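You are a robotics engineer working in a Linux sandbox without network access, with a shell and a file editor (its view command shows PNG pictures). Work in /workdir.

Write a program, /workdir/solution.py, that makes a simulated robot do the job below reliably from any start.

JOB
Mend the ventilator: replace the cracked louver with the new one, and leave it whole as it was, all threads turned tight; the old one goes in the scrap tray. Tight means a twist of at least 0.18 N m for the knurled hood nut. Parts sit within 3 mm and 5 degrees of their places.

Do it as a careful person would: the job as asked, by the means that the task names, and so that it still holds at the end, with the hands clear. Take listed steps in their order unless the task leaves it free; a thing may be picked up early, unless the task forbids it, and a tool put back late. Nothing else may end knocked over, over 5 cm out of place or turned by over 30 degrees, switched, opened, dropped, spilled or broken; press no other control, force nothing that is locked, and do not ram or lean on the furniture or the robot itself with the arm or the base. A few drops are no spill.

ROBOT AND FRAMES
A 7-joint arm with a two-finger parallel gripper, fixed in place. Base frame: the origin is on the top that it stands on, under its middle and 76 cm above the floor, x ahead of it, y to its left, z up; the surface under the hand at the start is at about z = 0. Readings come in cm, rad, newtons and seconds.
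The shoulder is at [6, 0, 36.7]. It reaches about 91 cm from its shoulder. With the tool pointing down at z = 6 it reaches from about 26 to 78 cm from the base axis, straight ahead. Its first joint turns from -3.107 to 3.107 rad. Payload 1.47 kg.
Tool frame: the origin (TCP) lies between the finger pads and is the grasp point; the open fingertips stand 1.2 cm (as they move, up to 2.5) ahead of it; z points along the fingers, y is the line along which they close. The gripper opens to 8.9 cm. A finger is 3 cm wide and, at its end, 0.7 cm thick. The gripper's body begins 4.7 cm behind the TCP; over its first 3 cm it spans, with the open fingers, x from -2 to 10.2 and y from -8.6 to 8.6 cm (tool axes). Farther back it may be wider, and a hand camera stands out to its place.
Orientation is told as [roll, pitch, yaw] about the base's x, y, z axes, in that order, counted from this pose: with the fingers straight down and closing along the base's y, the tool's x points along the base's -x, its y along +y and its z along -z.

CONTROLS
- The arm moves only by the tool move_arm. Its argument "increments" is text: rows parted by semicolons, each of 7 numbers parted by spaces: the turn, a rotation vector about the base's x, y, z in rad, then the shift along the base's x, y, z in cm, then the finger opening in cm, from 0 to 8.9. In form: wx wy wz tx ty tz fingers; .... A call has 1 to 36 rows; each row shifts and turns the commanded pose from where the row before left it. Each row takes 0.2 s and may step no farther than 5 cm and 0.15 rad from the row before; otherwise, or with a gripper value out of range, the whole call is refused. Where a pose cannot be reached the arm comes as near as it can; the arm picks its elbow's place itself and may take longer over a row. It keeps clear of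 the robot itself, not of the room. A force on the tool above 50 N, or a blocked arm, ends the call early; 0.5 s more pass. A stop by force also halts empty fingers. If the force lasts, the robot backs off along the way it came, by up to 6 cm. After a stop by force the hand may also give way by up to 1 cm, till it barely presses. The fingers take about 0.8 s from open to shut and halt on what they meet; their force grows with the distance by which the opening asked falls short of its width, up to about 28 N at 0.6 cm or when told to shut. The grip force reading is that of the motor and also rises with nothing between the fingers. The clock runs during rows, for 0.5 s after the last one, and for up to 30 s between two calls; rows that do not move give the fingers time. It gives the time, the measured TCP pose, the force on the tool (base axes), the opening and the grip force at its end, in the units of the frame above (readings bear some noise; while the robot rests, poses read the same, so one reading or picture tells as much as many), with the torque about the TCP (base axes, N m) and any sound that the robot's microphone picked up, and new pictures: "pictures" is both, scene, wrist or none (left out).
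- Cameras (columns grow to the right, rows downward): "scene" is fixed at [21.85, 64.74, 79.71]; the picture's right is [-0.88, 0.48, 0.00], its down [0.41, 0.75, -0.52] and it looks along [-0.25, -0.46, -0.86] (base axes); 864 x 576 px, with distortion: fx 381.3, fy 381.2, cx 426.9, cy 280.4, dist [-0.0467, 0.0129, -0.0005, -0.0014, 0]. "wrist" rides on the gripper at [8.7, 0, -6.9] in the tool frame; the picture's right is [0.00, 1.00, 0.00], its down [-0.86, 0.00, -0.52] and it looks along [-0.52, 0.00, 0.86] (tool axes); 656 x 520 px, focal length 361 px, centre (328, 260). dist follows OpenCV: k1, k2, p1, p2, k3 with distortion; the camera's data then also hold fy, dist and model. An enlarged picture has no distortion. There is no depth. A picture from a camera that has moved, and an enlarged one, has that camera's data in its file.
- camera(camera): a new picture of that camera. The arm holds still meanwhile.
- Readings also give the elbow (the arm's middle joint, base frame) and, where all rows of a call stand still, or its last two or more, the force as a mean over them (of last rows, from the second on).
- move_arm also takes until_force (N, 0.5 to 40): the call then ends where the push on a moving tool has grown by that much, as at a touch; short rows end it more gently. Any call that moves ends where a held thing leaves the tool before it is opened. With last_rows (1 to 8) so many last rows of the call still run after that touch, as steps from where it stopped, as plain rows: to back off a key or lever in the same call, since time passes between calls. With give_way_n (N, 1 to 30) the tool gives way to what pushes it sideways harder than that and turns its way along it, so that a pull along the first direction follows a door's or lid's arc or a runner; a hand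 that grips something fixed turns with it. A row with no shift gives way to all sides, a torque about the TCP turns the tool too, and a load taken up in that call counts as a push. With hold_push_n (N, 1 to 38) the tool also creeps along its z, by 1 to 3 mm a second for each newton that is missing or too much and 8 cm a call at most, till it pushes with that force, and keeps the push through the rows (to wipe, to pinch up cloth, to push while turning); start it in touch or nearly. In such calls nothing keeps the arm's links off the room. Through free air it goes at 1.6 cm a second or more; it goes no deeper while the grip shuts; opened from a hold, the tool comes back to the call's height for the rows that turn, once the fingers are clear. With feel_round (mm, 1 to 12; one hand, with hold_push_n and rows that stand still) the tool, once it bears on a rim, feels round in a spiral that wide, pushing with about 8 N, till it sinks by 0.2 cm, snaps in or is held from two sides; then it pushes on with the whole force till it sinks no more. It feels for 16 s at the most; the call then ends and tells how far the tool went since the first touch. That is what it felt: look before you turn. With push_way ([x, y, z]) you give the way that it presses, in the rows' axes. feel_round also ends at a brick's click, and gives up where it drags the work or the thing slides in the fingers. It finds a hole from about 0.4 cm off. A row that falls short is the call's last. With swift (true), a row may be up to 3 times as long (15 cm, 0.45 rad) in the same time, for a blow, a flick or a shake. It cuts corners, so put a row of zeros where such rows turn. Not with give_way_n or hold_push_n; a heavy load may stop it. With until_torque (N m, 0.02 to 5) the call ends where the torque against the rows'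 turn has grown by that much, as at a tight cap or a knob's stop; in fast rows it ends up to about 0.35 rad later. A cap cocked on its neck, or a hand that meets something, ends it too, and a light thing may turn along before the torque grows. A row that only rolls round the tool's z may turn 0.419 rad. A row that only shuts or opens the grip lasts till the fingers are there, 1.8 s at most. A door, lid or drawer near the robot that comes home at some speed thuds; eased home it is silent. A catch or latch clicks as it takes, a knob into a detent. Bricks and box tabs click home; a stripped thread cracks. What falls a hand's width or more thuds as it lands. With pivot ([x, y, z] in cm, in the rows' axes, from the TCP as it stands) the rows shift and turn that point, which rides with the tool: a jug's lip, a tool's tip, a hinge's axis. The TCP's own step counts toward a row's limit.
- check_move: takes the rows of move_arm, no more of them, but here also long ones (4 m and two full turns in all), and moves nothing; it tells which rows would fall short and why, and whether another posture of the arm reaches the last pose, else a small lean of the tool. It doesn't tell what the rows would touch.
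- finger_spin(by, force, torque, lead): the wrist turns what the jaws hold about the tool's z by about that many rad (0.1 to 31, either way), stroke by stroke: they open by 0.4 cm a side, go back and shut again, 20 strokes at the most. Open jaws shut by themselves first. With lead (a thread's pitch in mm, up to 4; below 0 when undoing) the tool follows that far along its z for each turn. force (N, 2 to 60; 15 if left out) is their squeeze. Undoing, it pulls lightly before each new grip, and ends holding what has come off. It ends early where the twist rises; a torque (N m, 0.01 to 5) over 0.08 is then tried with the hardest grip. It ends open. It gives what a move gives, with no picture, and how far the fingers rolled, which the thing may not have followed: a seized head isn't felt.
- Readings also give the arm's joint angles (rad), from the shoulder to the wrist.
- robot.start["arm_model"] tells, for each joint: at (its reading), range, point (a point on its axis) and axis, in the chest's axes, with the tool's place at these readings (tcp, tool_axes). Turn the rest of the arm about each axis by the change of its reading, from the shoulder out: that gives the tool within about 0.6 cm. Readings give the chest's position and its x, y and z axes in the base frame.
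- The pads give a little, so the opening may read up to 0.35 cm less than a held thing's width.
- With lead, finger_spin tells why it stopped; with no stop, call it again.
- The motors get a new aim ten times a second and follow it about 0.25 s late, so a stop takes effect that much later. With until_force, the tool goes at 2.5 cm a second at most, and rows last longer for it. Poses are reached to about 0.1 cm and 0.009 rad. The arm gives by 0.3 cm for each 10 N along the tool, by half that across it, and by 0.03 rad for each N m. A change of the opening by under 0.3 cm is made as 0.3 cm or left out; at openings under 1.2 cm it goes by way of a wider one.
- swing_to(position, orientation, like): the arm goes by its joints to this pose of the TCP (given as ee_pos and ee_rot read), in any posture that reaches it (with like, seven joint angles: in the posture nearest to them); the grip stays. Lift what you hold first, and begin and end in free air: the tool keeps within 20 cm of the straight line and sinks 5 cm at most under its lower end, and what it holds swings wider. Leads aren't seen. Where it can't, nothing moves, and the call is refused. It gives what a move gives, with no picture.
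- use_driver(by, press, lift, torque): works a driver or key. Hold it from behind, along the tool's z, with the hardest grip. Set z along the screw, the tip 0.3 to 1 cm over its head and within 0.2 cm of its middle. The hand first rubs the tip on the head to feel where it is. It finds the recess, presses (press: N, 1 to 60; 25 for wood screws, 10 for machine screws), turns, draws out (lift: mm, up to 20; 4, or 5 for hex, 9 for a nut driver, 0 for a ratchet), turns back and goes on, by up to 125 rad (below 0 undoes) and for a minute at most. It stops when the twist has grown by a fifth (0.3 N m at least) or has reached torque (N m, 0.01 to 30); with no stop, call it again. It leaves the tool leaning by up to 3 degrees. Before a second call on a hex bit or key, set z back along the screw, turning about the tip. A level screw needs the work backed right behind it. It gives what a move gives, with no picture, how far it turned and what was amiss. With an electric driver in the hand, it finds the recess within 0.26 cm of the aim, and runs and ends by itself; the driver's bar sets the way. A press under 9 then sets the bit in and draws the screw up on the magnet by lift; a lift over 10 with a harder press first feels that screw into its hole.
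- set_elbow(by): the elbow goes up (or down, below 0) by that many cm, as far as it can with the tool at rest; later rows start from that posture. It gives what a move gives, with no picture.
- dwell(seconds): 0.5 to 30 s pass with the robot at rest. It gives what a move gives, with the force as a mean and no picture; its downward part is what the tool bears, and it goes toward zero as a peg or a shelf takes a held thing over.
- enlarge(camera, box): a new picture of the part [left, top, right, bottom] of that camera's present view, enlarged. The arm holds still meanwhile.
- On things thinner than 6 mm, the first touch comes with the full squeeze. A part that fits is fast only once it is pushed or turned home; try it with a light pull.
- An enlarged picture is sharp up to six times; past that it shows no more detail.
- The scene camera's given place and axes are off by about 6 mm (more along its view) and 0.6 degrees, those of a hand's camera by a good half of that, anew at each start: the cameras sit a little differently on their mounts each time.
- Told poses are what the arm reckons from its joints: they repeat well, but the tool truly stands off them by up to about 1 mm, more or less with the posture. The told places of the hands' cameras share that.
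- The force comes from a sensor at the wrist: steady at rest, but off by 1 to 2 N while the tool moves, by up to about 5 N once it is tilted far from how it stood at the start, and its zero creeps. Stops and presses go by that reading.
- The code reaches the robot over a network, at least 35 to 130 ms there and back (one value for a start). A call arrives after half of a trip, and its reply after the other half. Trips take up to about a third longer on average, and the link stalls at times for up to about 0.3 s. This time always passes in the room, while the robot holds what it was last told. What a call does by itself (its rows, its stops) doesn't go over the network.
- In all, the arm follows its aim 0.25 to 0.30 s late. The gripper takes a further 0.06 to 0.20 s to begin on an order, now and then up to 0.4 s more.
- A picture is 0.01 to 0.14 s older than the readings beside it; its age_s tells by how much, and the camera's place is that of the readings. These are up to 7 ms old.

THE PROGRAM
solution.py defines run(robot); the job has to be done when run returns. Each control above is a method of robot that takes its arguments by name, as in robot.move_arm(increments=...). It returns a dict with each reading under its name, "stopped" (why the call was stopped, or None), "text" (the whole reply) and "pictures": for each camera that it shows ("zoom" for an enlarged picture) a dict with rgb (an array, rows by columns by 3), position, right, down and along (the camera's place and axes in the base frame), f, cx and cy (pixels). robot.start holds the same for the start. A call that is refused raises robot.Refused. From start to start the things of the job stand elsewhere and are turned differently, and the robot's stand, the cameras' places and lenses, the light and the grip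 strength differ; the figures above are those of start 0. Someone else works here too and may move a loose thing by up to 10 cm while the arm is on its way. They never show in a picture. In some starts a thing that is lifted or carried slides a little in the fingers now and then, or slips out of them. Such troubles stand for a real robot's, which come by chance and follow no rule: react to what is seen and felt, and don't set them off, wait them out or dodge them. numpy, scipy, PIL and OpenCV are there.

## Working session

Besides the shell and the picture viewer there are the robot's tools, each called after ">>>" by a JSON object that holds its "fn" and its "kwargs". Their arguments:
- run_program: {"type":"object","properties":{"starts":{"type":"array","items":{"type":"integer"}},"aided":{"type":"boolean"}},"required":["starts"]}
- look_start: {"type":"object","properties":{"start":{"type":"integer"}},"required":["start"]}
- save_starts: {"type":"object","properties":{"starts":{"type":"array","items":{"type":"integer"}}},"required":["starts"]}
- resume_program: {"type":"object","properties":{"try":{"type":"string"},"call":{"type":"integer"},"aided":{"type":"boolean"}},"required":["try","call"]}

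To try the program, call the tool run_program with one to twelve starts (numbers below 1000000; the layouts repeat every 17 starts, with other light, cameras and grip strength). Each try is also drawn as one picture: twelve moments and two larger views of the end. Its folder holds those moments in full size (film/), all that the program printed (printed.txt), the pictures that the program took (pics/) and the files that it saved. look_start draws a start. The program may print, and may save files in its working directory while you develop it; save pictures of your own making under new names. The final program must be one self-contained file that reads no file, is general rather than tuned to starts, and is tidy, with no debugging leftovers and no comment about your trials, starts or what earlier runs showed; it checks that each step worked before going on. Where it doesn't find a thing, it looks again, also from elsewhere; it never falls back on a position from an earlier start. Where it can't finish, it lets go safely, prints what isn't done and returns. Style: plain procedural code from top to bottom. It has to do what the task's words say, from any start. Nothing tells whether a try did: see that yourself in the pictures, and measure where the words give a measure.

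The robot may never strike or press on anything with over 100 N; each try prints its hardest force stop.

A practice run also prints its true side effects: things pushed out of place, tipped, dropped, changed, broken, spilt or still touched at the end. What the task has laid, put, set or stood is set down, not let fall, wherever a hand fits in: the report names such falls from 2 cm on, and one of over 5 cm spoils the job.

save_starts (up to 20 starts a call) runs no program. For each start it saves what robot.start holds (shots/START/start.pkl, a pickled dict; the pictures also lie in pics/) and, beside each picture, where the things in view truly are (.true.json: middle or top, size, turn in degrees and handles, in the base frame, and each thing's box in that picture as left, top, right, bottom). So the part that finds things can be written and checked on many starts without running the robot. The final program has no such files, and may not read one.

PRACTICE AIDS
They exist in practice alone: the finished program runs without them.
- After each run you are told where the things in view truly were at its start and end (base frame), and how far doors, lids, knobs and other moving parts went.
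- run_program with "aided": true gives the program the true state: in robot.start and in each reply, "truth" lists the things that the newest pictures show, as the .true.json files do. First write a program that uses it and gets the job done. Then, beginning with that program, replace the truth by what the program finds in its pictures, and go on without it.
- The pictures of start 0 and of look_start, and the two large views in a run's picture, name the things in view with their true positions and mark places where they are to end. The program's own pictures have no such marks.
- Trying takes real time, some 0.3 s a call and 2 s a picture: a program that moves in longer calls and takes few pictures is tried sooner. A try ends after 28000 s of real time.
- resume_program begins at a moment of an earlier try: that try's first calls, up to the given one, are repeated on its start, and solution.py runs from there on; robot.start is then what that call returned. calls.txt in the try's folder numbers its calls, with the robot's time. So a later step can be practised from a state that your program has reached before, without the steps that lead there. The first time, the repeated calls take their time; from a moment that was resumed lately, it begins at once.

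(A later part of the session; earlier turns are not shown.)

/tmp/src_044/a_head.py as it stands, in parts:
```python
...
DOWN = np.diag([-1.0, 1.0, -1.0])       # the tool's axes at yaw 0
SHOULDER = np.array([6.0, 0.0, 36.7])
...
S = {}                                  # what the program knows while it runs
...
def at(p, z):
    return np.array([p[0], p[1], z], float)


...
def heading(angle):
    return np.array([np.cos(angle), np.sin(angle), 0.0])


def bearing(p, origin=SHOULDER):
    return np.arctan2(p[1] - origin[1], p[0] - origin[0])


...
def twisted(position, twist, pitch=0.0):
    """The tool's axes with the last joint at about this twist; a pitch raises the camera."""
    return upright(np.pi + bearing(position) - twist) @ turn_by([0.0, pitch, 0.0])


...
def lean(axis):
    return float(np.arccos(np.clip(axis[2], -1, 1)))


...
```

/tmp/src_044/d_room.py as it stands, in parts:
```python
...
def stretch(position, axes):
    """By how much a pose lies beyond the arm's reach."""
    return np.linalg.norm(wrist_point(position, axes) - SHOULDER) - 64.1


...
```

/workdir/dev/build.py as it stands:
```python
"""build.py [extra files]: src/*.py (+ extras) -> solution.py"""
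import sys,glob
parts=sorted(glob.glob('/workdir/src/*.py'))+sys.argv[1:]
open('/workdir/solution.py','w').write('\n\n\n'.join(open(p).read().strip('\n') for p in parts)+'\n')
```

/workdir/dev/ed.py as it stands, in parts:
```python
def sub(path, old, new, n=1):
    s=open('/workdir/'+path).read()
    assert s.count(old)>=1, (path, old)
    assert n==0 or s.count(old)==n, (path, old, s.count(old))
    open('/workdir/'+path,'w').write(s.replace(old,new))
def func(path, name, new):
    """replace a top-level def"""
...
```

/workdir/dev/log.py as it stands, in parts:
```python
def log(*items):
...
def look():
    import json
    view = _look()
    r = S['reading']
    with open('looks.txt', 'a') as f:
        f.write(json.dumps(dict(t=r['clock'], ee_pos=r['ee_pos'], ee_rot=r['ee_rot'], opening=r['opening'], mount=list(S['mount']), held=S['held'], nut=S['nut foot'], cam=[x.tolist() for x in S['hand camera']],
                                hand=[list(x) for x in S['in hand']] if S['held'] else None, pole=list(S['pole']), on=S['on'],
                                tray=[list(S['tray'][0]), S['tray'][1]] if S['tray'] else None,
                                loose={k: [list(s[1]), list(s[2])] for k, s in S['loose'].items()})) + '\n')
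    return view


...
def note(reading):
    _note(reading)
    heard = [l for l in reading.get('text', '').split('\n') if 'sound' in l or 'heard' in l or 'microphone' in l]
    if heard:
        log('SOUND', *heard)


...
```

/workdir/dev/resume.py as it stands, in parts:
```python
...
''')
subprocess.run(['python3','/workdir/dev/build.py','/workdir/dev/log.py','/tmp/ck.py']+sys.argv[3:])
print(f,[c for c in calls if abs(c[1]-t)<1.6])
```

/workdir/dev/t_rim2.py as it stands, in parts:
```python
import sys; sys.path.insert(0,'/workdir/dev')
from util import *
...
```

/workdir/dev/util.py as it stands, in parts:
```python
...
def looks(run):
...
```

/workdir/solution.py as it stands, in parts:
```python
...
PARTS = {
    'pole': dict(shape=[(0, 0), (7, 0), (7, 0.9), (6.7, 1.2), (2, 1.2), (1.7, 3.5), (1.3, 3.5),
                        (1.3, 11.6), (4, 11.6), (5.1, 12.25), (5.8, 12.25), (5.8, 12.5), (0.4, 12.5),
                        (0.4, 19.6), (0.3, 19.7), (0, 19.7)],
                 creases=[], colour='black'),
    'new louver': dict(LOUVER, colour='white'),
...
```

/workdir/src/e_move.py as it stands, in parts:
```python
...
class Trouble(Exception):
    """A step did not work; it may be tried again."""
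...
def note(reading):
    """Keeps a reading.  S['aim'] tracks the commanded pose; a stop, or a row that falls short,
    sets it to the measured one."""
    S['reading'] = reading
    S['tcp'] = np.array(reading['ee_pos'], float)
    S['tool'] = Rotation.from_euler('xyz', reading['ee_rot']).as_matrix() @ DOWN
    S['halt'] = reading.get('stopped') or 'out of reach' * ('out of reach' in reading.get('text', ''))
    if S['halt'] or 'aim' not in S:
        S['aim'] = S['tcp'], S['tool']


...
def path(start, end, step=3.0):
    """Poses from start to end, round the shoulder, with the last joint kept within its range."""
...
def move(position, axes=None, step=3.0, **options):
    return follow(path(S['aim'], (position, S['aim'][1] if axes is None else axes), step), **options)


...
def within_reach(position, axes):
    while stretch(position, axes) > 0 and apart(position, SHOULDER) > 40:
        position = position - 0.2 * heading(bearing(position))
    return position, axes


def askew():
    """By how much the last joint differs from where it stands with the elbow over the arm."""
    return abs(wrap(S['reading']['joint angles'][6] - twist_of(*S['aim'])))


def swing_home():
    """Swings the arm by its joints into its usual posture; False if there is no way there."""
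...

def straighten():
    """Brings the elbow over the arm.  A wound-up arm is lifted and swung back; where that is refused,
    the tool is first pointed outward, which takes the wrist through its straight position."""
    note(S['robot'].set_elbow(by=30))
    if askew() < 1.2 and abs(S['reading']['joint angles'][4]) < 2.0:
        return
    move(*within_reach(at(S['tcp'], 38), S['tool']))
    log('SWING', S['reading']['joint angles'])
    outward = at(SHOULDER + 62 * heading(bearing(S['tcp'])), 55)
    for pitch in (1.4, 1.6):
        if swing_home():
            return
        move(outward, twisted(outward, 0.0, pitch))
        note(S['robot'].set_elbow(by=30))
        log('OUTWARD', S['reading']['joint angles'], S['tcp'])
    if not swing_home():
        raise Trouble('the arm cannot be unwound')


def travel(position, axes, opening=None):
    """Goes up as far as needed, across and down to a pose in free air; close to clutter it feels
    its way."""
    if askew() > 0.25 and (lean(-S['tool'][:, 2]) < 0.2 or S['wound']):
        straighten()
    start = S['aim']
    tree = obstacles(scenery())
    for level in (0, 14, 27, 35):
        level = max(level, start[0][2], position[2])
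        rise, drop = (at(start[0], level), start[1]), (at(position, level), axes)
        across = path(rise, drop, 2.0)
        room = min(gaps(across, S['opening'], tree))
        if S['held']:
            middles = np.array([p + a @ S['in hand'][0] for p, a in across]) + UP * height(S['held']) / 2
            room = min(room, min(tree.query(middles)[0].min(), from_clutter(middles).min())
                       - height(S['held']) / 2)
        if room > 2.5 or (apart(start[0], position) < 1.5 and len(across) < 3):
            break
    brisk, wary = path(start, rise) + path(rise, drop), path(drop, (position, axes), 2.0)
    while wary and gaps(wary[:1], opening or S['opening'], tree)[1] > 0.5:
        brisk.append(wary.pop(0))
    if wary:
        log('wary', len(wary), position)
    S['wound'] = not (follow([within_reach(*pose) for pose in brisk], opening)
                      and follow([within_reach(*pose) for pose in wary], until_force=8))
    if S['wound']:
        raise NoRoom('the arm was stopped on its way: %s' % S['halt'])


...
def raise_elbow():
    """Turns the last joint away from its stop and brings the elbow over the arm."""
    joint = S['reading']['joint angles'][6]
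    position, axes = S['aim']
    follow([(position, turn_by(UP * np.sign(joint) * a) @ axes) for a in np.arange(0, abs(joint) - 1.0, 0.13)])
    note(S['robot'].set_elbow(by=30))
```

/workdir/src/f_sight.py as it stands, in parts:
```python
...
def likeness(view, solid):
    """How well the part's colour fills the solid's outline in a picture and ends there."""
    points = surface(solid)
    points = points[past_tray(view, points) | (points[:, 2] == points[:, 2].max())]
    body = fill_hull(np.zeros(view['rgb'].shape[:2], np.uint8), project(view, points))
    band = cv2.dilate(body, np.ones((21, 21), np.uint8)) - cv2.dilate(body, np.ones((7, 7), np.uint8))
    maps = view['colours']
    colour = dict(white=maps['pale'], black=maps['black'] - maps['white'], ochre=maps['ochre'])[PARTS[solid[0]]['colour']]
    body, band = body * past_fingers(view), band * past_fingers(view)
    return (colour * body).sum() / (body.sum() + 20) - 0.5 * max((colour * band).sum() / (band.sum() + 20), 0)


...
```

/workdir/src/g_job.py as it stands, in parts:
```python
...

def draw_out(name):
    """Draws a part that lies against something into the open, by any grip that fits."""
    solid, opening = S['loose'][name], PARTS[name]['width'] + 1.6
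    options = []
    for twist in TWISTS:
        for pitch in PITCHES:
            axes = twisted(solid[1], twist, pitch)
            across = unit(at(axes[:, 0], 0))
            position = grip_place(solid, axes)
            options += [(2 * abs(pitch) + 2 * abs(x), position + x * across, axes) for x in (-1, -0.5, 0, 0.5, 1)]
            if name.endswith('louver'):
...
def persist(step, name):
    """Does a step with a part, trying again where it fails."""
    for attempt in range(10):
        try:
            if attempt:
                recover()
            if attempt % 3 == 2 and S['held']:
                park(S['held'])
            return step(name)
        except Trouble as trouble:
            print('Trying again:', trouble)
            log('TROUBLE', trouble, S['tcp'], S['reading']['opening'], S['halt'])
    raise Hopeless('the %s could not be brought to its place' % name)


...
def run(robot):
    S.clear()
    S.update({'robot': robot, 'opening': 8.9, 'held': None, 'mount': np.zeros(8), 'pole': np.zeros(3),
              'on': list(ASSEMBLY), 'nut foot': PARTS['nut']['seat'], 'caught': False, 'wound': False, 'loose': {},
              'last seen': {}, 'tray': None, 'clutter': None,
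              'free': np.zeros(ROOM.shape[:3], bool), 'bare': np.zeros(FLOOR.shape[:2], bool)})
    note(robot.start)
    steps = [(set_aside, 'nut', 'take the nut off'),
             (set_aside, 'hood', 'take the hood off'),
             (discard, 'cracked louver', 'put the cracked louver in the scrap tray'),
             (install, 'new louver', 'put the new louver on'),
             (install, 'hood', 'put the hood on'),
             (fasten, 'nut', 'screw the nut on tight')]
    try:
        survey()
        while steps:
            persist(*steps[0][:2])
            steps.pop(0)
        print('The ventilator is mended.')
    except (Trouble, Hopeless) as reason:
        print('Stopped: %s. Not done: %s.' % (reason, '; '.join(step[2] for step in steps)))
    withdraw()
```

```bash
cd /workdir && sed -n '/461 DROP/,$p' runs/051_start7/log.txt | cut -c1-200 | head -40; grep -v "bore\|free\|singly" runs/051_start10/log.txt | sed -n '/DROP/,$p' | cut -c1-250 | head -50
```

```text
461 DROP new louver [58.85 -29.20 13.90] []
461 TROUBLE the new louver left the fingers [58.89 -29.17 20.22] 0.00 
484 spots [[0.96 65.00 -29.50 0.00] [0.71 65.00 4.50 0.00] [0.62 48.00 -54.00 0.00] [0.71 21.00 -29.00 0.00] [0.68 40.50 -61.00 0.00] [0.67 36.50 -61.00 0.00] [0.49 60.00 -6.00 12.50] [0.68 29.00 -60.
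489 TROUBLE the arm was stopped on its way: out of reach [63.01 -29.28 37.97] 8.88 out of reach
507 spots [[0.97 65.00 -29.50 0.00] [0.72 65.00 4.50 0.00] [0.61 47.50 -54.00 0.00] [0.61 60.00 -57.00 0.00] [0.72 28.50 -60.50 0.00] [0.65 40.50 -61.00 0.00] [0.67 36.50 -61.00 0.00] [0.50 60.00 -6.0
512 TROUBLE the arm was stopped on its way: out of reach [63.00 -29.38 38.00] 8.88 out of reach
532 spots [[0.97 65.00 -29.50 0.00] [0.73 65.00 4.50 0.00] [0.61 60.00 -57.00 0.00] [0.60 47.50 -54.00 0.00] [0.60 35.50 -43.00 0.00] [0.66 40.50 -61.00 0.00] [0.66 36.00 -60.50 0.00] [0.49 60.00 -6.0
536 TROUBLE the arm was stopped on its way: out of reach [62.86 -29.41 37.98] 8.88 out of reach
555 spots [[0.96 65.00 -29.50 0.00] [0.73 65.00 4.50 0.00] [0.61 47.50 -54.00 0.00] [0.60 36.00 -43.50 0.00] [0.67 40.50 -61.00 0.00] [0.73 28.50 -60.50 0.00] [0.50 60.00 -6.00 12.50] [0.66 35.50 -61.
560 TROUBLE the arm was stopped on its way: out of reach [63.13 -29.21 38.00] 8.88 out of reach
579 spots [[0.96 65.00 -29.50 0.00] [0.72 65.00 4.50 0.00] [0.62 47.50 -54.00 0.00] [0.60 35.50 -43.00 0.00] [0.50 60.00 -6.00 12.50] [0.62 40.50 -60.50 0.00] [0.63 36.00 -60.50 0.00] [0.58 66.00 8.50
584 TROUBLE the arm was stopped on its way: out of reach [63.05 -29.38 37.99] 8.88 out of reach
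603 spots [[0.97 65.00 -29.50 0.00] [0.73 65.00 4.50 0.00] [0.61 47.50 -54.00 0.00] [0.60 36.00 -43.50 0.00] [0.52 60.00 -6.00 12.50] [0.64 36.00 -60.50 0.00] [0.56 40.50 -60.50 0.00] [0.63 28.50 -60.
608 TROUBLE the arm was stopped on its way: out of reach [63.08 -29.27 37.94] 8.88 out of reach
627 spots [[0.97 65.00 -29.50 0.00] [0.72 65.00 4.50 0.00] [0.62 47.50 -54.00 0.00] [0.60 35.50 -43.00 0.00] [0.66 40.50 -61.00 0.00] [0.65 36.50 -60.50 0.00] [0.48 60.00 -6.00 12.50] [0.59 65.50 8.50
632 TROUBLE the arm was stopped on its way: out of reach [63.13 -29.32 37.96] 8.88 out of reach
650 spots [[0.94 65.00 -29.50 0.00] [0.73 65.00 4.50 0.00] [0.62 47.50 -54.00 0.00] [0.60 35.50 -43.00 0.00] [0.73 28.50 -60.50 0.00] [0.67 35.00 -61.00 0.00] [0.64 40.50 -61.00 0.00] [0.50 60.00 -6.0
656 TROUBLE the arm was stopped on its way: out of reach [63.03 -29.30 37.98] 8.88 out of reach
674 spots [[0.97 65.00 -29.50 0.00] [0.72 65.00 4.50 0.00] [0.62 47.50 -54.00 0.00] [0.60 35.50 -43.00 0.00] [0.66 40.50 -60.50 0.00] [0.50 60.00 -6.00 12.50] [0.63 36.00 -60.50 0.00] [0.58 65.50 8.50
679 TROUBLE the arm was stopped on its way: out of reach [63.02 -29.40 37.95] 8.88 out of reach
179 DROP nut [52.43 -17.73 25.96] [[[35.40 -22.70 1.50] 0]]
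179 TROUBLE the nut left the fingers [51.60 -15.33 25.89] 0.00 
196 pole [52.41 -17.75 0.00 -0.02] 0.75
196 on rod nut 0.18 -0.97 19.04
196 on rod nut 0.15 -0.97 20.63
196 on rod nut 0.17 -0.99 17.94
196 spots [[0.61 18.00 -19.50 0.00] [0.26 46.50 -17.50 12.50] [0.17 47.00 -15.00 0.00] [0.46 69.00 -45.50 0.00] [0.40 24.50 -33.50 0.00] [0.11 55.00 -12.50 0.00] [0.09 51.00 -12.00 0.00] [0.11 47.00 -21.00 0.00] [0.02 58.00 -15.50 0.00]]
209 tumbled nut [[0.11 44.30 -20.10 14.20 0.30 0.64 0.71] [0.09 44.30 -20.30 14.20 0.08 0.70 0.71] [0.09 44.30 -20.00 14.20 -0.52 0.48 0.71] [0.08 44.50 -20.40 14.20 0.09 -0.70 0.71] [0.07 44.20 -20.10 14.20 -0.09 1.00 0.00]]
226 spots [[0.60 68.00 -45.50 0.00] [0.61 16.00 -20.50 0.00] [0.25 52.50 -14.00 12.50] [0.56 42.00 -46.50 0.00] [0.20 47.00 -16.00 0.00] [0.19 57.00 -20.00 0.00] [0.17 50.50 -23.00 0.00] [0.53 34.50 -56.50 0.00] [0.07 53.00 -11.50 0.00]]
255 spots [[0.66 35.00 -16.00 0.00] [0.33 48.00 -19.00 12.50] [0.46 46.50 8.00 0.00] [0.20 47.00 -16.00 0.00] [0.50 64.50 -48.00 0.00] [0.18 57.50 -19.50 0.00] [0.07 55.00 -13.00 0.00] [0.05 47.00 -20.50 0.00] [0.04 53.00 -24.00 0.00]]
267 tumbled nut [[0.00 30.30 -16.50 1.40 0.00 0.00 1.00] [0.00 30.20 -16.90 1.70 0.15 0.69 0.71] [0.00 30.20 -16.90 1.70 -0.69 -0.15 0.71] [0.00 30.20 -16.90 1.70 -0.16 0.69 0.71] [0.00 31.50 -15.90 1.70 0.41 -0.58 0.71]]
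277 tumbled nut [[0.09 47.50 -23.00 14.20 -0.99 -0.12 0.00] [0.07 47.90 -23.10 14.20 0.09 -0.70 0.71] [0.07 47.20 -22.90 14.20 -0.83 -0.56 0.00] [0.07 47.40 -22.90 14.20 -0.71 -0.01 0.71] [0.06 47.90 -22.80 14.20 -0.49 -0.87 0.00]]
295 spots [[0.71 17.50 -20.00 0.00] [0.63 26.00 -32.00 0.00] [0.55 35.00 -33.50 0.00] [0.63 68.00 -45.50 0.00] [0.23 48.00 -17.00 12.50] [0.25 46.50 -19.00 0.00] [0.16 54.50 -12.50 0.00] [0.14 49.00 -12.50 0.00] [0.54 7.50 -23.00 0.00]]
307 tumbled nut [[0.00 22.60 -35.10 1.40 0.00 0.00 1.00] [0.00 22.60 -35.00 1.70 0.31 -0.63 0.71] [0.00 22.60 -35.00 1.70 0.71 -0.05 0.71] [0.00 22.30 -36.30 1.70 0.02 -0.71 0.71] [0.00 22.70 -35.50 1.70 0.64 -0.30 0.71]]
334 spots [[0.63 46.00 9.50 0.00] [0.65 64.50 -47.50 0.00] [0.55 17.50 -20.00 0.00] [0.64 35.50 -56.00 0.00] [0.20 49.00 -15.00 12.50] [0.18 49.00 -13.00 0.00] [0.20 55.50 -21.50 0.00] [0.11 54.00 -13.00 0.00] [0.10 51.00 -23.00 0.00]]
350 tumbled nut [[0.00 47.70 10.90 1.40 0.00 0.00 1.00] [0.00 46.70 11.60 1.70 0.62 -0.34 0.71] [0.00 46.80 11.00 1.70 0.71 0.03 0.71] [0.00 46.80 11.00 1.70 0.56 0.44 0.71] [0.00 47.30 12.10 1.70 0.28 -0.65 0.71]]
380 spots [[0.54 67.50 -46.00 0.00] [0.23 50.00 -12.50 0.00] [0.26 57.00 -21.00 0.00] [0.20 58.00 -15.50 0.00] [0.42 52.00 -44.50 0.00] [0.16 53.00 -23.00 0.00] [0.40 43.50 -46.50 0.00] [0.06 55.50 -12.00 0.00]]
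393 tumbled nut [[0.19 48.20 -13.20 2.90 0.70 -0.71 0.00] [0.19 48.10 -13.30 2.90 0.73 -0.68 0.00] [0.13 48.10 -13.50 2.90 0.70 0.06 0.71] [0.11 49.30 -13.30 2.60 0.00 0.00 1.00] [0.11 47.90 -13.40 2.90 -0.57 0.82 0.00]]
405 tumbled nut [[0.19 58.30 -18.40 2.90 -0.99 -0.14 0.00] [0.19 58.30 -18.70 2.90 -1.00 0.05 0.00] [0.18 58.30 -19.00 2.90 -0.99 0.12 0.00] [0.17 58.30 -18.20 2.90 1.00 -0.07 0.00] [0.15 58.10 -18.40 2.90 -0.26 -0.66 0.71]]
422 spots [[0.84 36.50 -15.50 0.00] [0.29 47.50 -20.50 0.00] [0.29 56.00 -22.50 12.50] [0.23 56.00 -22.50 0.00] [0.36 46.50 8.50 0.00] [0.16 56.50 -14.00 0.00] [0.17 58.00 -18.50 0.00] [0.17 52.00 -24.00 0.00] [-0.05 50.00 -15.00 0.00]]
433 tumbled nut [[0.22 53.80 -12.00 2.90 -0.20 -0.98 0.00] [0.18 53.90 -11.90 2.90 0.38 0.92 0.00] [0.17 53.50 -12.10 2.90 -0.60 -0.80 0.00] [0.16 53.50 -12.10 2.90 0.42 -0.57 0.71] [0.16 53.90 -12.20 2.90 -0.34 -0.62 0.71]]
442 tray [67.57 -14.81 0.00] 1.52 0.85
442 tray [67.57 -14.81 0.00] 1.52 0.85
442 tumbled nut [[0.22 57.60 -20.70 2.90 -0.81 0.59 0.00] [0.21 56.60 -21.90 2.90 -0.66 0.75 0.00] [0.17 56.50 -21.80 2.90 -0.27 0.65 0.71] [0.16 57.00 -21.20 2.90 0.11 0.70 0.71] [0.16 57.60 -20.60 2.90 -0.88 0.47 0.00]]
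459 pole [52.40 -17.71 0.02 -0.02] 0.77
459 on rod nut 0.20 -0.98 19.06
459 on rod nut 0.13 -0.97 20.59
459 on rod nut 0.19 -0.99 17.97
459 spots [[0.56 18.50 -19.00 0.00] [0.24 46.50 -17.50 12.50] [0.48 68.50 -45.50 0.00] [0.18 47.00 -15.00 0.00] [0.40 24.50 -33.50 0.00] [0.10 53.50 -12.00 0.00] [0.10 47.00 -21.00 0.00] [0.02 58.00 -15.00 0.00] [-0.00 58.50 -19.50 0.00]]
471 tumbled nut [[0.02 49.00 -13.70 14.20 -0.71 0.02 0.71] [0.02 49.10 -13.10 14.20 -0.07 1.00 0.00] [0.02 48.00 -14.30 14.20 -0.49 0.87 0.00] [0.01 48.90 -14.00 14.20 -0.06 0.70 0.71] [0.00 50.40 -14.90 13.80 0.00 0.00 1.00]]
488 spots [[0.68 68.50 -45.00 0.00] [0.60 42.50 -46.50 0.00] [0.26 52.50 -14.00 12.50] [0.61 15.00 -21.00 0.00] [0.66 34.50 -56.00 0.00] [0.53 18.50 -19.00 0.00] [0.22 47.00 -15.50 0.00] [0.20 57.50 -20.00 0.00] [0.15 50.50 -23.00 0.00]]
507 tumbled nut [[0.01 68.50 -45.40 1.70 0.50 0.87 0.00] [0.01 68.50 -45.40 1.70 -0.01 1.00 0.00] [0.01 68.20 -46.10 0.90 0.00 0.00 -1.00] [0.00 67.10 -47.50 1.40 0.00 0.00 1.00] [0.00 67.00 -47.30 1.70 0.71 0.01 0.71]]
541 spots [[0.65 34.00 -16.50 0.00] [0.33 48.00 -19.00 12.50] [0.42 29.00 -17.50 0.00] [0.19 47.00 -16.00 0.00] [0.48 64.50 -48.00 0.00] [0.13 57.50 -19.50 0.00] [0.07 55.00 -13.00 0.00] [0.05 49.00 -23.00 0.00] [0.03 53.00 -24.00 0.00]]
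553 tumbled nut [[0.00 30.70 -16.30 1.40 0.00 0.00 1.00] [0.00 30.60 -16.70 1.70 -0.20 0.68 0.71] [0.00 31.40 -15.90 1.70 0.43 -0.56 0.71] [0.00 31.40 -16.20 1.70 -0.10 0.70 0.71] [0.00 31.40 -16.00 1.70 0.55 -0.45 0.71]]
565 tumbled nut [[0.08 47.50 -22.90 14.20 -1.00 -0.06 0.00] [0.07 47.30 -22.90 14.20 -0.82 -0.57 0.00] [0.07 47.90 -23.00 14.20 0.10 -0.70 0.71] [0.06 47.10 -22.90 14.20 0.81 0.59 0.00] [0.06 47.50 -22.90 14.20 -0.68 -0.19 0.71]]
583 spots [[0.72 17.00 -20.50 0.00] [0.63 26.00 -32.00 0.00] [0.55 35.00 -33.50 0.00] [0.59 68.00 -45.50 0.00] [0.25 48.00 -17.00 12.50] [0.24 46.50 -19.00 0.00] [0.19 54.50 -12.50 0.00] [0.14 49.00 -12.50 0.00] [0.54 7.50 -23.00 0.00]]
593 tumbled nut [[0.00 22.60 -35.10 1.40 0.00 0.00 1.00] [0.00 22.70 -35.10 1.70 0.31 -0.64 0.71] [0.00 22.40 -36.10 1.70 0.04 -0.71 0.71] [0.00 22.70 -35.30 1.70 0.64 -0.31 0.71] [0.00 22.90 -35.10 1.70 -0.41 0.57 0.71]]
610 spots [[0.69 46.00 9.00 0.00] [0.63 64.50 -47.50 0.00] [0.61 18.00 -20.00 0.00] [0.21 49.00 -15.00 12.50] [0.18 49.00 -13.00 0.00] [0.21 55.50 -21.50 0.00] [0.54 35.00 -57.00 0.00] [0.12 54.00 -12.50 0.00] [0.11 51.00 -23.00 0.00]]
610 wary 3 [46.00 9.00 11.00]
631 tumbled nut [[0.00 47.30 11.50 1.40 0.00 0.00 1.00] [0.00 46.70 11.40 1.70 0.59 -0.40 0.71] [0.00 47.50 11.90 1.70 0.38 -0.59 0.71] [0.00 47.50 12.00 1.70 0.06 -0.70 0.71] [0.00 47.20 11.30 1.70 0.60 0.38 0.71]]
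660 spots [[0.23 50.50 -13.00 0.00] [0.55 67.50 -46.00 0.00] [0.27 57.00 -21.00 0.00] [0.48 52.50 -45.00 0.00] [0.22 58.00 -15.50 0.00] [0.17 58.00 -16.00 12.50] [0.16 53.00 -23.00 0.00] [0.37 18.00 -19.00 0.00] [0.07 55.00 -12.50 0.00]]
673 tumbled nut [[0.24 49.80 -12.30 2.90 0.40 -0.92 0.00] [0.21 48.90 -12.80 2.90 0.65 -0.76 0.00] [0.20 47.60 -14.30 2.90 0.83 -0.56 0.00] [0.16 48.70 -13.00 2.90 -0.63 0.77 0.00] [0.14 49.60 -12.60 2.90 0.01 -0.71 0.71]]
685 tumbled nut [[0.20 58.30 -18.90 2.90 -0.99 0.12 0.00] [0.19 58.30 -18.70 2.90 -1.00 0.08 0.00] [0.14 58.10 -18.30 2.60 0.00 0.00 1.00] [0.14 58.20 -18.10 2.90 -0.49 -0.51 0.71] [0.14 58.00 -18.70 2.90 1.00 0.03 0.00]]
703 spots [[0.84 36.50 -15.50 0.00] [0.42 46.50 8.00 0.00] [0.26 56.00 -22.50 12.50] [0.24 56.00 -22.50 0.00] [0.22 47.50 -20.50 0.00] [0.22 58.00 -18.50 0.00] [0.16 56.50 -14.00 0.00] [0.15 52.00 -24.00 0.00] [-0.05 50.00 -15.00 0.00]]
726 tray [67.60 -14.70 0.00] 1.52 0.85
726 tray [67.58 -14.79 0.00] 1.52 0.85
726 tumbled nut [[0.19 56.60 -21.90 2.90 -0.65 0.76 0.00] [0.18 57.70 -20.60 2.90 -0.82 0.58 0.00] [0.16 56.80 -21.60 2.90 0.04 0.71 0.71] [0.16 56.50 -21.80 2.90 -0.22 0.67 0.71] [0.15 57.90 -20.20 2.90 -0.93 0.37 0.00]]
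```

```bash
cd /workdir && grep -v "bore\|free\|singly" runs/051_start0/log.txt | sed -n '/360 DROP/,/STEP new/p' | cut -c1-250 | head -50; awk '$2>478 && $2<492' runs/051_start7/calls.txt; python3 - <<'EOF'
import json
for l in open('runs/051_start7/looks.txt'):
    l=json.loads(l)
    if 460<l['t']<495: print(l['t'],l['ee_pos'],l['ee_rot'])
EOF
```

```text
360 DROP cracked louver [57.56 37.19 27.33] [[[59.40 47.80 3.10] 90]]
360 TROUBLE the cracked louver left the fingers [58.16 43.26 27.34] 0.00 
380 pole [54.68 26.59 0.00 0.00] 0.82
380 on rod cracked louver 0.00 0.00 12.50
380 on rod cracked louver 0.21 0.00 13.23
380 on rod cracked louver 0.17 0.00 12.96
380 spots [[0.92 59.50 48.50 0.00] [0.64 82.50 20.50 0.00]]
393 tray [58.45 45.59 0.00] 0.81 0.97
393 tumbled cracked louver [[0.87 59.40 47.80 3.10 0.73 -0.68 0.00] [0.87 59.40 47.80 3.10 -0.73 0.68 0.00] [0.35 59.60 47.40 2.10 0.00 0.00 1.00] [0.26 59.70 46.40 3.10 0.01 -1.00 0.00] [0.23 58.10 48.00 3.10 -1.00 -0.01 0.00]]
397 tray [58.48 45.64 0.00] 0.81 0.98
397 part cracked louver 0.88 0.92 [58.09 48.93 3.10] [0.73 -0.68 0.00]
401 draw out cracked louver [-0.00 -0.19 3.14] [1.00 -0.02 -0.00] [0.00 0.15 -0.99] [-1.15 -2.77 0.00]
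416 tray [58.57 45.67 0.00] 0.84 0.98
416 tumbled cracked louver [[0.93 58.40 45.40 3.10 0.79 -0.62 0.00] [0.93 58.40 45.40 3.10 -0.79 0.62 0.00] [0.31 58.60 44.60 2.10 0.00 0.00 1.00] [0.23 56.90 45.90 3.10 -1.00 0.01 0.00] [0.23 56.90 45.90 3.10 1.00 -0.01 0.00]]
416 STEP new louver install
226 478.6 s set_elbow
227 483.1 s move_arm
228 483.9 s move_arm
229 485.3 s set_elbow
230 488.6 s move_arm
231 489.4 s move_arm
232 490.3 s set_elbow
471.0 [58.96, -29.2, 38.03] [0.005, -0.004, 0.534]
477.7 [58.91, -29.22, 37.95] [0.0, 0.002, 2.641]
483.9 [58.93, -29.24, 37.99] [0.0, 0.0, -1.543]
494.4 [58.9, -29.27, 38.01] [0.002, 0.0, -1.548]
```

View /workdir/runs/051_start10/film.png

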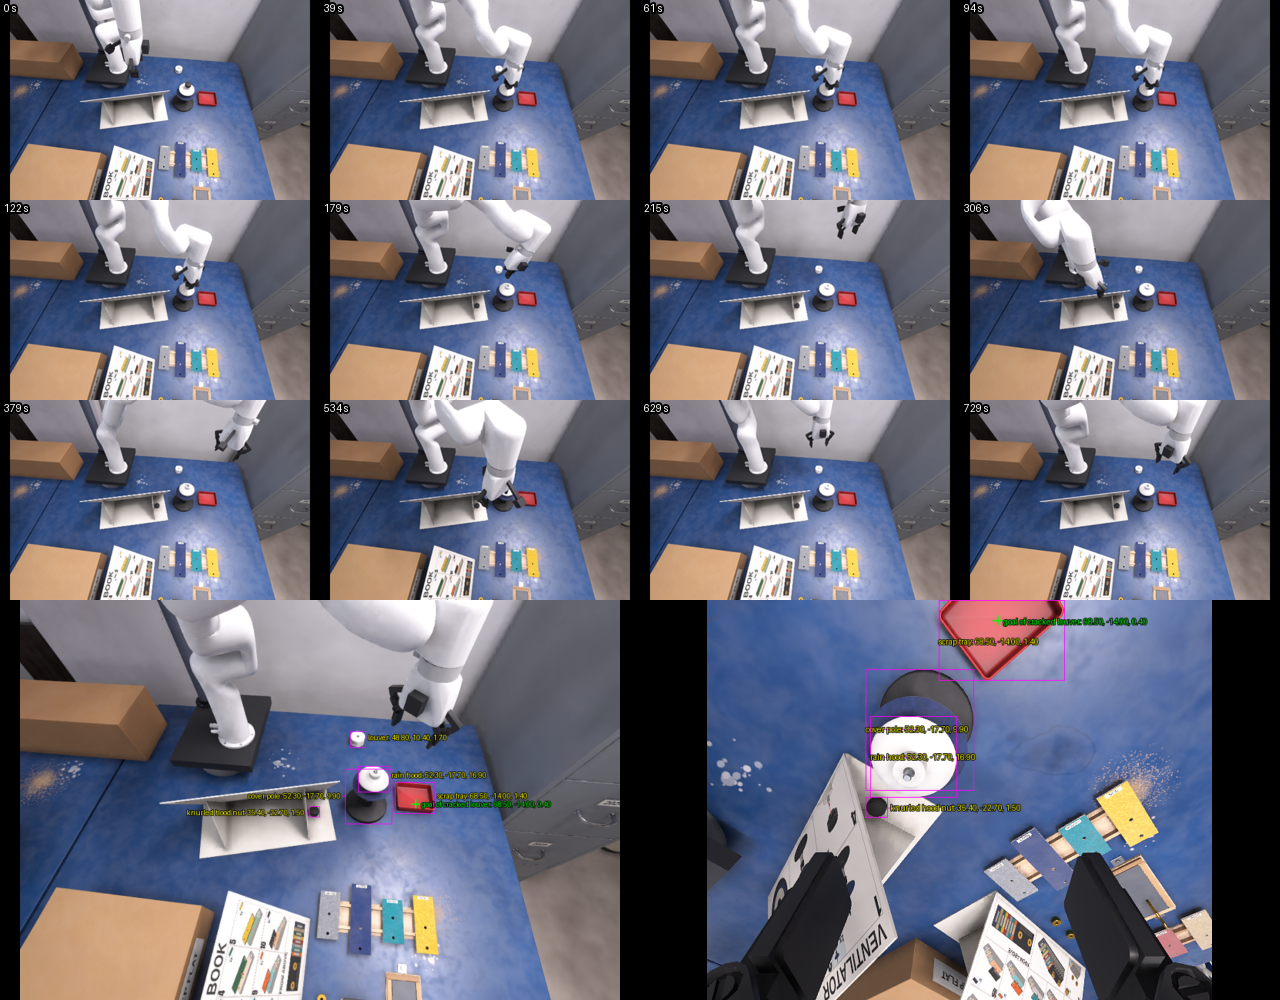

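```bash
cd /workdir && cat > /tmp/e.py <<'EOF'
import sys; sys.path.insert(0,'/workdir/dev')
from ed import *
sub('src/g_job.py','''        draw_out(name)
        raise
''','''        draw_out(name)
        raise Trouble('the %s had to be drawn into the open' % name)
''')
EOF
python3 /tmp/e.py; cat > dev/x_reach.py <<'EOF'
def run(robot):
    S.clear()
    S.update({'robot': robot, 'opening': 8.9, 'held': None})
    note(robot.start)
    J = lambda: np.round(S['reading']['joint angles'], 2)
    raise_elbow()
    p = np.array([58.9, -29.2, 38])
    move(at(S['tcp'], 44)); move(p, twisted(p, 0))
    for t0, t1 in ((-2.1, -0.4), (-2.1, 0.4), (-2.1, -2.4), (2.1, 0.4), (0, 0), (-2.1, 2.0)):
        move(p, twisted(p, t0)); print('at', J(), S['halt'])
        note(robot.set_elbow(by=30)); print('elbow', J(), S['reading']['elbow'])
        q = np.array([65, -29.5, 38])
        move(q, twisted(q, t1), 2.0)
        print(t0, t1, J(), S['tcp'], round(stretch(S['tcp'], S['tool']), 1), S['halt'], [l for l in S['reading']['text'].split('\n') if 'reach' in l])
EOF
python3 dev/build.py dev/log.py dev/x_reach.py
```

```text
(no output)
```

>>> {"fn": "run_program", "kwargs": {"starts": [7], "aided": true}}

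```text
start 7: the program ran to its end; ended at 62 s after 22 calls; force stops 0; side effects: none; picture: runs/052_start7/film.png
truly, at the start (base frame, cm): cover pole middle [54.5, -7.8, 9.9], turned 164.0 degrees; louver middle [59.2, -29.3, 1.7], turned -30.0 degrees; rain hood middle [54.5, -7.8, 16.9], turned 164.0 degrees; knurled hood nut middle [54.5, -7.8, 19.7], turned 164.0 degrees; scrap tray top [73.5, -19.0, 0.4], turned 180.0 degrees
truly, at the end (base frame, cm): cover pole middle [54.5, -7.8, 9.9], turned 164.0 degrees; louver middle [59.2, -29.3, 1.7], turned -30.0 degrees; rain hood middle [54.5, -7.8, 16.9], turned 164.0 degrees; knurled hood nut middle [54.5, -7.8, 19.7], turned 164.0 degrees; cracked louver middle [54.5, -7.8, 14.2], turned 164.0 degrees; scrap tray top [73.5, -19.0, 0.4], turned 180.0 degrees; scrap tray middle [73.5, -19.0, 1.4], turned 180.0 degrees
at [-0.31  0.48 -0.28  1.27  0.13  1.41 -2.18] 
elbow [-0.31  0.48 -0.28  1.27  0.13  1.41 -2.18] [22.6, -6.91, 60.4]
-2.1 -0.4 [-0.28  0.82 -0.46  0.74  0.32  1.63 -0.51] [ 64.91 -29.47  38.05] -0.2  []
at [-0.31  0.47 -0.27  1.27  0.12  1.41 -2.17] 
elbow [-0.31  0.48 -0.27  1.27  0.12  1.41 -2.17] [22.61, -6.81, 60.51]
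-2.1 0.4 [-0.25  0.84 -0.54  0.72  0.4   1.66  0.26] [ 64.98 -29.52  37.97] -0.1  []
at [-0.32  0.47 -0.25  1.28  0.11  1.41 -2.17] 
elbow [-0.32  0.47 -0.25  1.28  0.11  1.41 -2.17] [22.38, -6.89, 60.51]
-2.1 -2.4 [-0.39  0.78 -0.17  0.76  0.12  1.6  -2.44] [ 65.06 -29.42  38.01] -0.2  []
at [ 0.13  0.66 -1.    1.24  0.54  1.51  1.81] 
elbow [-0.08  0.53 -0.62  1.26  0.3   1.44  1.93] [24.29, -4.48, 59.8]
2.1 0.4 [-0.35  0.81 -0.28  0.73  0.2   1.63  0.33] [ 65.04 -29.56  38.02] -0.1  []
at [-0.32  0.48 -0.26  1.26  0.12  1.42 -0.08] 
elbow [-0.32  0.48 -0.26  1.26  0.12  1.42 -0.08] [22.69, -6.88, 60.41]
0 0 [-0.37  0.79 -0.23  0.75  0.16  1.61 -0.05] [ 64.94 -29.48  37.95] -0.2  []
at [-0.56  0.46  0.08  1.27 -0.03  1.41 -2.08] 
elbow [-0.56  0.46  0.08  1.27 -0.03  1.41 -2.08] [21.29, -9.09, 60.61]
-2.1 2.0 [-0.26  0.82 -0.49  0.74  0.35  1.64  1.87] [ 64.97 -29.45  37.99] -0.2  []
```

```bash
cd /workdir && cat > dev/x_reach.py <<'EOF'
def run(robot):
    S.clear()
    S.update({'robot': robot, 'opening': 8.9, 'held': None})
    note(robot.start)
    J = lambda: np.round(S['reading']['joint angles'], 2)
    print('at', J(), S['tcp'], S['reading']['elbow'], S['reading']['text'][:600])
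    q = np.array([65, -29.5, 38])
    move(q, twisted(q, 0.6), 2.0)
    print(J(), S['tcp'], round(stretch(S['tcp'], S['tool']), 1), S['reading']['elbow'], S['halt'], S['reading']['text'][:600])
    note(robot.set_elbow(by=30)); print('elbow', J(), S['reading']['elbow'], S['reading']['text'][:300])
    note(robot.set_elbow(by=-5)); print('elbow', J(), S['reading']['elbow'], S['reading']['text'][:300])
    note(robot.set_elbow(by=30)); print('elbow', J(), S['reading']['elbow'], S['reading']['text'][:300])
EOF
python3 dev/build.py dev/log.py dev/x_reach.py
```

```text
(no output)
```

>>> {"fn": "resume_program", "kwargs": {"try": "051_start7", "call": 229, "aided": true}}

```text
start 7: the program ran to its end; ended at 492 s after 4 calls; force stops 0; side effects: none; picture: runs/053_start7/film.png
truly, at the start (base frame, cm): cover pole middle [54.5, -7.8, 9.9], turned 164.0 degrees; louver middle [59.2, -29.3, 1.7], turned -30.0 degrees; rain hood middle [54.5, -7.8, 16.9], turned 164.0 degrees; knurled hood nut middle [54.5, -7.8, 19.7], turned 164.0 degrees; scrap tray top [73.5, -19.0, 0.4], turned 180.0 degrees
truly, at the end (base frame, cm): 
at [-3.04 -0.63  2.21  1.25  0.49  1.49 -2.37] [ 58.94 -29.16  38.01] [26.09, -2.3, 58.52] clock: 485.3
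ee_pos: [58.94, -29.16, 38.01]
ee_rot: [-0.002, -0.002, -1.546]
ft_force: [0.5, -0.1, 0.3]
wrist_torque: [0.0, 0.08, 0.01]
opening: 7.96
finger_force: 0.0
joint angles: [-3.044, -0.632, 2.208, 1.248, 0.494, 1.494, -2.368]
elbow: [26.09, -2.3, 58.52]
out of reach, approached as far as the arm can: row 1
chest position: [-0.01, -0.01, 36.71]
chest axes: [[1.0, 0.0, 0.0], [0.0, 1.0, 0.0], [0.0, 0.0, 1.0]]
[-3.06 -1.05  1.66  0.91  1.1   1.82 -0.7 ] [ 63.06 -29.29  37.97] -1.9 [32.01, -3.2, 50.89] out of reach clock: 488.9
ee_pos: [63.06, -29.29, 37.97]
ee_rot: [0.002, 0.0, 2.971]
ft_force: [0.4, -0.2, 0.6]
wrist_torque: [0.02, 0.06, 0.0]
opening: 8.88
finger_force: 0.1
joint angles: [-3.065, -1.051, 1.658, 0.909, 1.1, 1.817, -0.696]
elbow: [32.01, -3.2, 50.89]
out of reach, approached as far as the arm can: row 15 (row 15: joint 1 at its end (1 is at the shoulder); short by 0.3 cm and 0.14 rad)
joints allow a turn about the tool's z of: [3.665, -2.269]
chest position: [-0.01, -0.01, 36.71]
chest axes: [[1.0, 0.0, 0.0], [0.0, 1.0, 0.0], [0.0, 0.0, 1.0]]
elbow [-3.06 -1.05  1.66  0.91  1.1   1.82 -0.7 ] [32.01, -3.2, 50.89] clock: 489.8
ee_pos: [63.05, -29.31, 37.98]
ee_rot: [0.002, 0.0, 2.971]
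ft_force: [0.4, -0.2, 0.5]
wrist_torque: [0.01, 0.06, -0.01]
opening: 8.88
finger_force: 0.2
joint angles: [-3.065, -1.051, 1.66, 0.909, 1.1, 1.817, -0.698]
elbow: [32.01, -3.2, 50.89]
out of reach, approached as far as the arm 
elbow [-3.06 -1.09  1.58  0.91  1.18  1.85 -0.71] [32.3, -3.2, 50.2] clock: 490.8
ee_pos: [63.04, -29.31, 37.98]
ee_rot: [0.002, 0.002, 2.971]
ft_force: [0.4, 0.0, 0.5]
wrist_torque: [-0.02, 0.07, 0.0]
opening: 8.88
finger_force: 0.1
joint angles: [-3.061, -1.089, 1.58, 0.908, 1.175, 1.852, -0.712]
elbow: [32.3, -3.2, 50.2]
out of reach, approached as far as the arm 
elbow [-3.06 -1.06  1.63  0.91  1.12  1.83 -0.7 ] [32.1, -3.2, 50.7] clock: 491.8
ee_pos: [63.04, -29.29, 37.98]
ee_rot: [0.002, 0.002, 2.971]
ft_force: [0.2, 0.0, 0.4]
wrist_torque: [0.0, 0.04, 0.0]
opening: 8.88
finger_force: 0.1
joint angles: [-3.061, -1.063, 1.632, 0.913, 1.124, 1.827, -0.703]
elbow: [32.1, -3.2, 50.7]
out of reach, approached as far as the arm c
```

```bash
cd /workdir && cat > /tmp/e.py <<'EOF'
import sys; sys.path.insert(0,'/workdir/dev')
from ed import *
func('src/e_move.py','straighten','''
def wound_up():
    """Whether the shoulder or the wrist has turned over, which leaves a joint close to its stop."""
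    joints = S['reading']['joint angles']
    return abs(joints[2]) > 1.6 or abs(joints[4]) > 2.0 or askew() > 1.2


def straighten():
    """Brings the elbow over the arm.  A wound-up arm is lifted and swung back; where that is refused,
    the tool is first pointed outward, which takes the wrist through its straight position."""
    note(S['robot'].set_elbow(by=30))
    if not wound_up():
        return
    move(*within_reach(at(S['tcp'], 38), S['tool']))
    log('SWING', S['reading']['joint angles'], S['held'])
    outward = at(SHOULDER + 62 * heading(bearing(S['tcp'])), 55)
    for pitch in (1.4, 1.6):
        if swing_home():
            return
        move(outward, twisted(outward, 0.0, pitch))
        note(S['robot'].set_elbow(by=30))
        log('OUTWARD', S['reading']['joint angles'], S['tcp'])
    if not swing_home():
        raise Trouble('the arm cannot be unwound')
''')
sub('src/e_move.py',"""    if askew() > 0.25 and (lean(-S['tool'][:, 2]) < 0.2 or S['wound']):""","""    if (askew() > 0.25 or wound_up()) and (lean(-S['tool'][:, 2]) < 0.2 or S['stopped']):""")
sub('src/e_move.py',"S['wound']","S['stopped']",2)
sub('src/g_job.py',"'wound': False","'stopped': False")
sub('dev/resume.py',"'wound'","'stopped'")
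sub('dev/log.py',"opening=r['opening'],","opening=r['opening'], joints=r['joint angles'],")
EOF
python3 /tmp/e.py; cat > dev/x_reach.py <<'EOF'
def run(robot):
    S.clear()
    S.update({'robot': robot, 'opening': 8.9 if robot.start['opening'] > 6 else 0.0, 'held': None})
    note(robot.start)
    J = lambda: np.round(S['reading']['joint angles'], 2)
    straighten()
    print(open('log.txt').read(), J(), S['tcp'], S['reading']['clock'])
    if S['opening'] == 0:
        for sign, reach in ((1, 42), (-1, 45), (1, 55)):
            a = float(bearing(S['tcp']))
            p = at(SHOULDER + 46 * heading(a), 42)
            for k in (1.3, 2.5):
                try:
                    note(robot.swing_to(position=p.tolist(), orientation=Rotation.from_matrix(twisted(p, 0) @ DOWN).as_euler('xyz').tolist(), like=[a - sign * k * 0.9, -0.1, sign * k * 0.9, 1.8, 0, 1.4, 0]))
                    S['aim'] = S['tcp'], S['tool']
                except robot.Refused as e:
                    print(e)
            p = at(SHOULDER + reach * heading(a), 26)
            move(p, twisted(p, 2.0))
            print('wound', J(), S['halt'])
            straighten()
            print('after', J(), S['reading']['clock'])
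        print(open('log.txt').read())
EOF
python3 dev/build.py dev/log.py dev/x_reach.py
```

```text
(no output)
```

>>> {"fn": "resume_program", "kwargs": {"try": "051_start7", "call": 229, "aided": true}}

```text
start 7: the program ran to its end; ended at 491 s after 3 calls; force stops 0; side effects: none; picture: runs/054_start7/film.png
truly, at the start (base frame, cm): cover pole middle [54.5, -7.8, 9.9], turned 164.0 degrees; louver middle [59.2, -29.3, 1.7], turned -30.0 degrees; rain hood middle [54.5, -7.8, 16.9], turned 164.0 degrees; knurled hood nut middle [54.5, -7.8, 19.7], turned 164.0 degrees; scrap tray top [73.5, -19.0, 0.4], turned 180.0 degrees
truly, at the end (base frame, cm): 
487 SWING [-3.04 -0.63 2.21 1.25 0.50 1.49 -2.37] None
 [-0.52 -0.2   0.01  1.99  0.    1.35 -0.  ] [ 42.78 -20.27  41.96] 491.1
```

>>> {"fn": "resume_program", "kwargs": {"try": "045_start11", "call": 311, "aided": true}}

```text
start 11: the program ran to its end; ended at 671 s after 20 calls; force stops 0; side effects: none; picture: runs/055_start11/film.png
truly, at the start (base frame, cm): cover pole middle [53.2, 16.3, 9.9], turned -120.0 degrees; louver middle [27.0, 21.9, 1.7], turned -7.0 degrees; rain hood middle [53.2, 16.3, 16.9], turned -120.0 degrees; knurled hood nut middle [53.2, 16.3, 19.7], turned -120.0 degrees; cracked louver middle [53.2, 16.3, 14.2], turned -120.0 degrees; scrap tray top [61.9, 35.0, 0.4], turned -135.0 degrees; cover pole leaflet middle [33.5, -21.3, 13.3], turned -121.0 degrees; grey canvas swatch middle [71.6, -11.2, 1.5], turned 135.0 degrees
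truly, at the end (base frame, cm): cover pole middle [53.2, 16.3, 9.9], turned -120.0 degrees; louver middle [53.3, 16.3, 14.2], turned -31.0 degrees; rain hood middle [53.2, 16.3, 16.9], turned -5.0 degrees; knurled hood nut middle [38.4, 28.9, 1.2], turned -27.0 degrees; cracked louver middle [61.8, 35.1, 2.1], turned -149.0 degrees
632 SWING [0.53 0.48 0.30 1.27 3.01 -1.42 -3.04] None
637 OUTWARD [-0.86 0.18 1.77 2.21 0.46 -0.52 -0.55] [52.54 40.97 55.02]
 [ 0.71 -0.2   0.01  1.98  0.    1.36 -0.  ] [37.55 27.68 41.99] 640.4
it found no way there; nothing moved
wound [-0.46 -0.21  1.09  1.98  0.2   1.27  0.32] stopped in row 4: the held thing left the tool; the commanded pose is now the measured one
after [ 0.59 -0.09  0.13  1.99  0.02  1.25  0.47] 645.5
wound [ 2.19  0.52 -1.59  2.19  0.61  1.05  1.55] 
after [ 2.19  0.26 -1.52  2.22  0.32  0.94  1.76] 655.3
wound [-1.55 -0.58  2.09  1.78  0.55  1.12  1.63] 
after [ 0.71 -0.2   0.    1.99  0.    1.35 -0.  ] 671.2
632 SWING [0.53 0.48 0.30 1.27 3.01 -1.42 -3.04] None
637 OUTWARD [-0.86 0.18 1.77 2.21 0.46 -0.52 -0.55] [52.54 40.97 55.02]
644 SOUND heard: thud
668 SWING [-1.91 -0.30 2.53 1.57 0.17 1.33 1.89] None
```

```bash
cd /workdir && cat > /tmp/e.py <<'EOF'
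import sys; sys.path.insert(0,'/workdir/dev')
from ed import *
sub('src/e_move.py','''    if wary:
        log('wary', len(wary), position)
''','')
sub('src/g_job.py',"    except (Trouble, Hopeless) as reason:","    except (Trouble, Hopeless, robot.Refused) as reason:")
sub('src/g_job.py',"""    except Trouble as trouble:
        print('The hand could not""","""    except (Trouble, S['robot'].Refused) as trouble:
        print('The hand could not""")
sub('src/f_sight.py',"""    colour = dict(white=maps['pale'], black=maps['black'] - maps['white'], ochre=maps['ochre'])[PARTS[solid[0]]['colour']]
""","""    maps = dict(white=maps['pale'], black=maps['black'] - maps['white'], ochre=maps['ochre'])
    colour = maps[PARTS[solid[0]]['colour']]
""")
open('/workdir/dev/build.py','w').write('''"""build.py [extra files]: src/*.py (+ extras) -> solution.py; without extras the log lines are left out"""
import sys,glob,re
parts=sorted(glob.glob('/workdir/src/*.py'))+sys.argv[1:]
text='\\n\\n\\n'.join(open(p).read().strip('\\n') for p in parts)+'\\n'
if len(sys.argv)==1:
    text=re.sub(r'^ *log\\(.*\\n','',text,flags=re.M)
open('/workdir/solution.py','w').write(text)
''')
EOF
python3 /tmp/e.py; python3 dev/build.py; python3 - <<'EOF'
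import ast,re,collections
s=open('/workdir/solution.py').read(); t=ast.parse(s)
print(len(s.split('\n')),'lines; log:',re.findall(r'.*\blog\(.*',s))
print([ (i+1,len(l)) for i,l in enumerate(s.split('\n')) if len(l)>118])
loads=collections.Counter(n.id for n in ast.walk(t) if isinstance(n,ast.Name) and isinstance(n.ctx,ast.Load))
for n in t.body:
    names=[n.name] if isinstance(n,(ast.FunctionDef,ast.ClassDef)) else [x.id for x in getattr(n,'targets',[]) if isinstance(x,ast.Name)]
    for k in names:
        if not loads[k]: print('unused',k)
    if isinstance(n,ast.FunctionDef):
        st={x.id for x in ast.walk(n) if isinstance(x,ast.Name) and isinstance(x.ctx,ast.Store)}|{a.arg for a in n.args.args}
        ld={x.id for x in ast.walk(n) if isinstance(x,ast.Name) and isinstance(x.ctx,ast.Load)}
        if st-ld-{'_'}: print(n.name,st-ld-{'_'})
import builtins
defined={n.name for n in ast.walk(t) if isinstance(n,(ast.FunctionDef,ast.ClassDef))}|{x.id for x in ast.walk(t) if isinstance(x,ast.Name) and isinstance(x.ctx,ast.Store)}|{a.arg for a in ast.walk(t) if isinstance(a,ast.arg)}|set(dir(builtins))|{'np','cv2','ndimage','cKDTree','Rotation'}|{h.name for h in ast.walk(t) if isinstance(h,ast.ExceptHandler)}
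print('undefined',set(loads)-defined)
print(collections.Counter(re.findall(r"S\['([a-z ]+)'\]",s)))
EOF
python3 dev/build.py dev/log.py; rm -rf /tmp/src_056; cp -r src /tmp/src_056
```

```text
1785 lines; log: ['    red, _, blue = np.log(np.concatenate(colours) + 10).mean(0)']
[]
grips {'name'}
unused run
undefined set()
Counter({'aim': 43, 'pole': 38, 'tcp': 29, 'held': 23, 'loose': 21, 'tool': 15, 'on': 15, 'in hand': 15, 'nut foot': 11, 'tray': 10, 'reading': 10, 'robot': 9, 'last seen': 7, 'mount': 6, 'bare': 6, 'opening': 6, 'clutter': 5, 'halt': 5, 'nut': 5, 'free': 4, 'caught': 4, 'hand camera': 3, 'stopped': 3})
```

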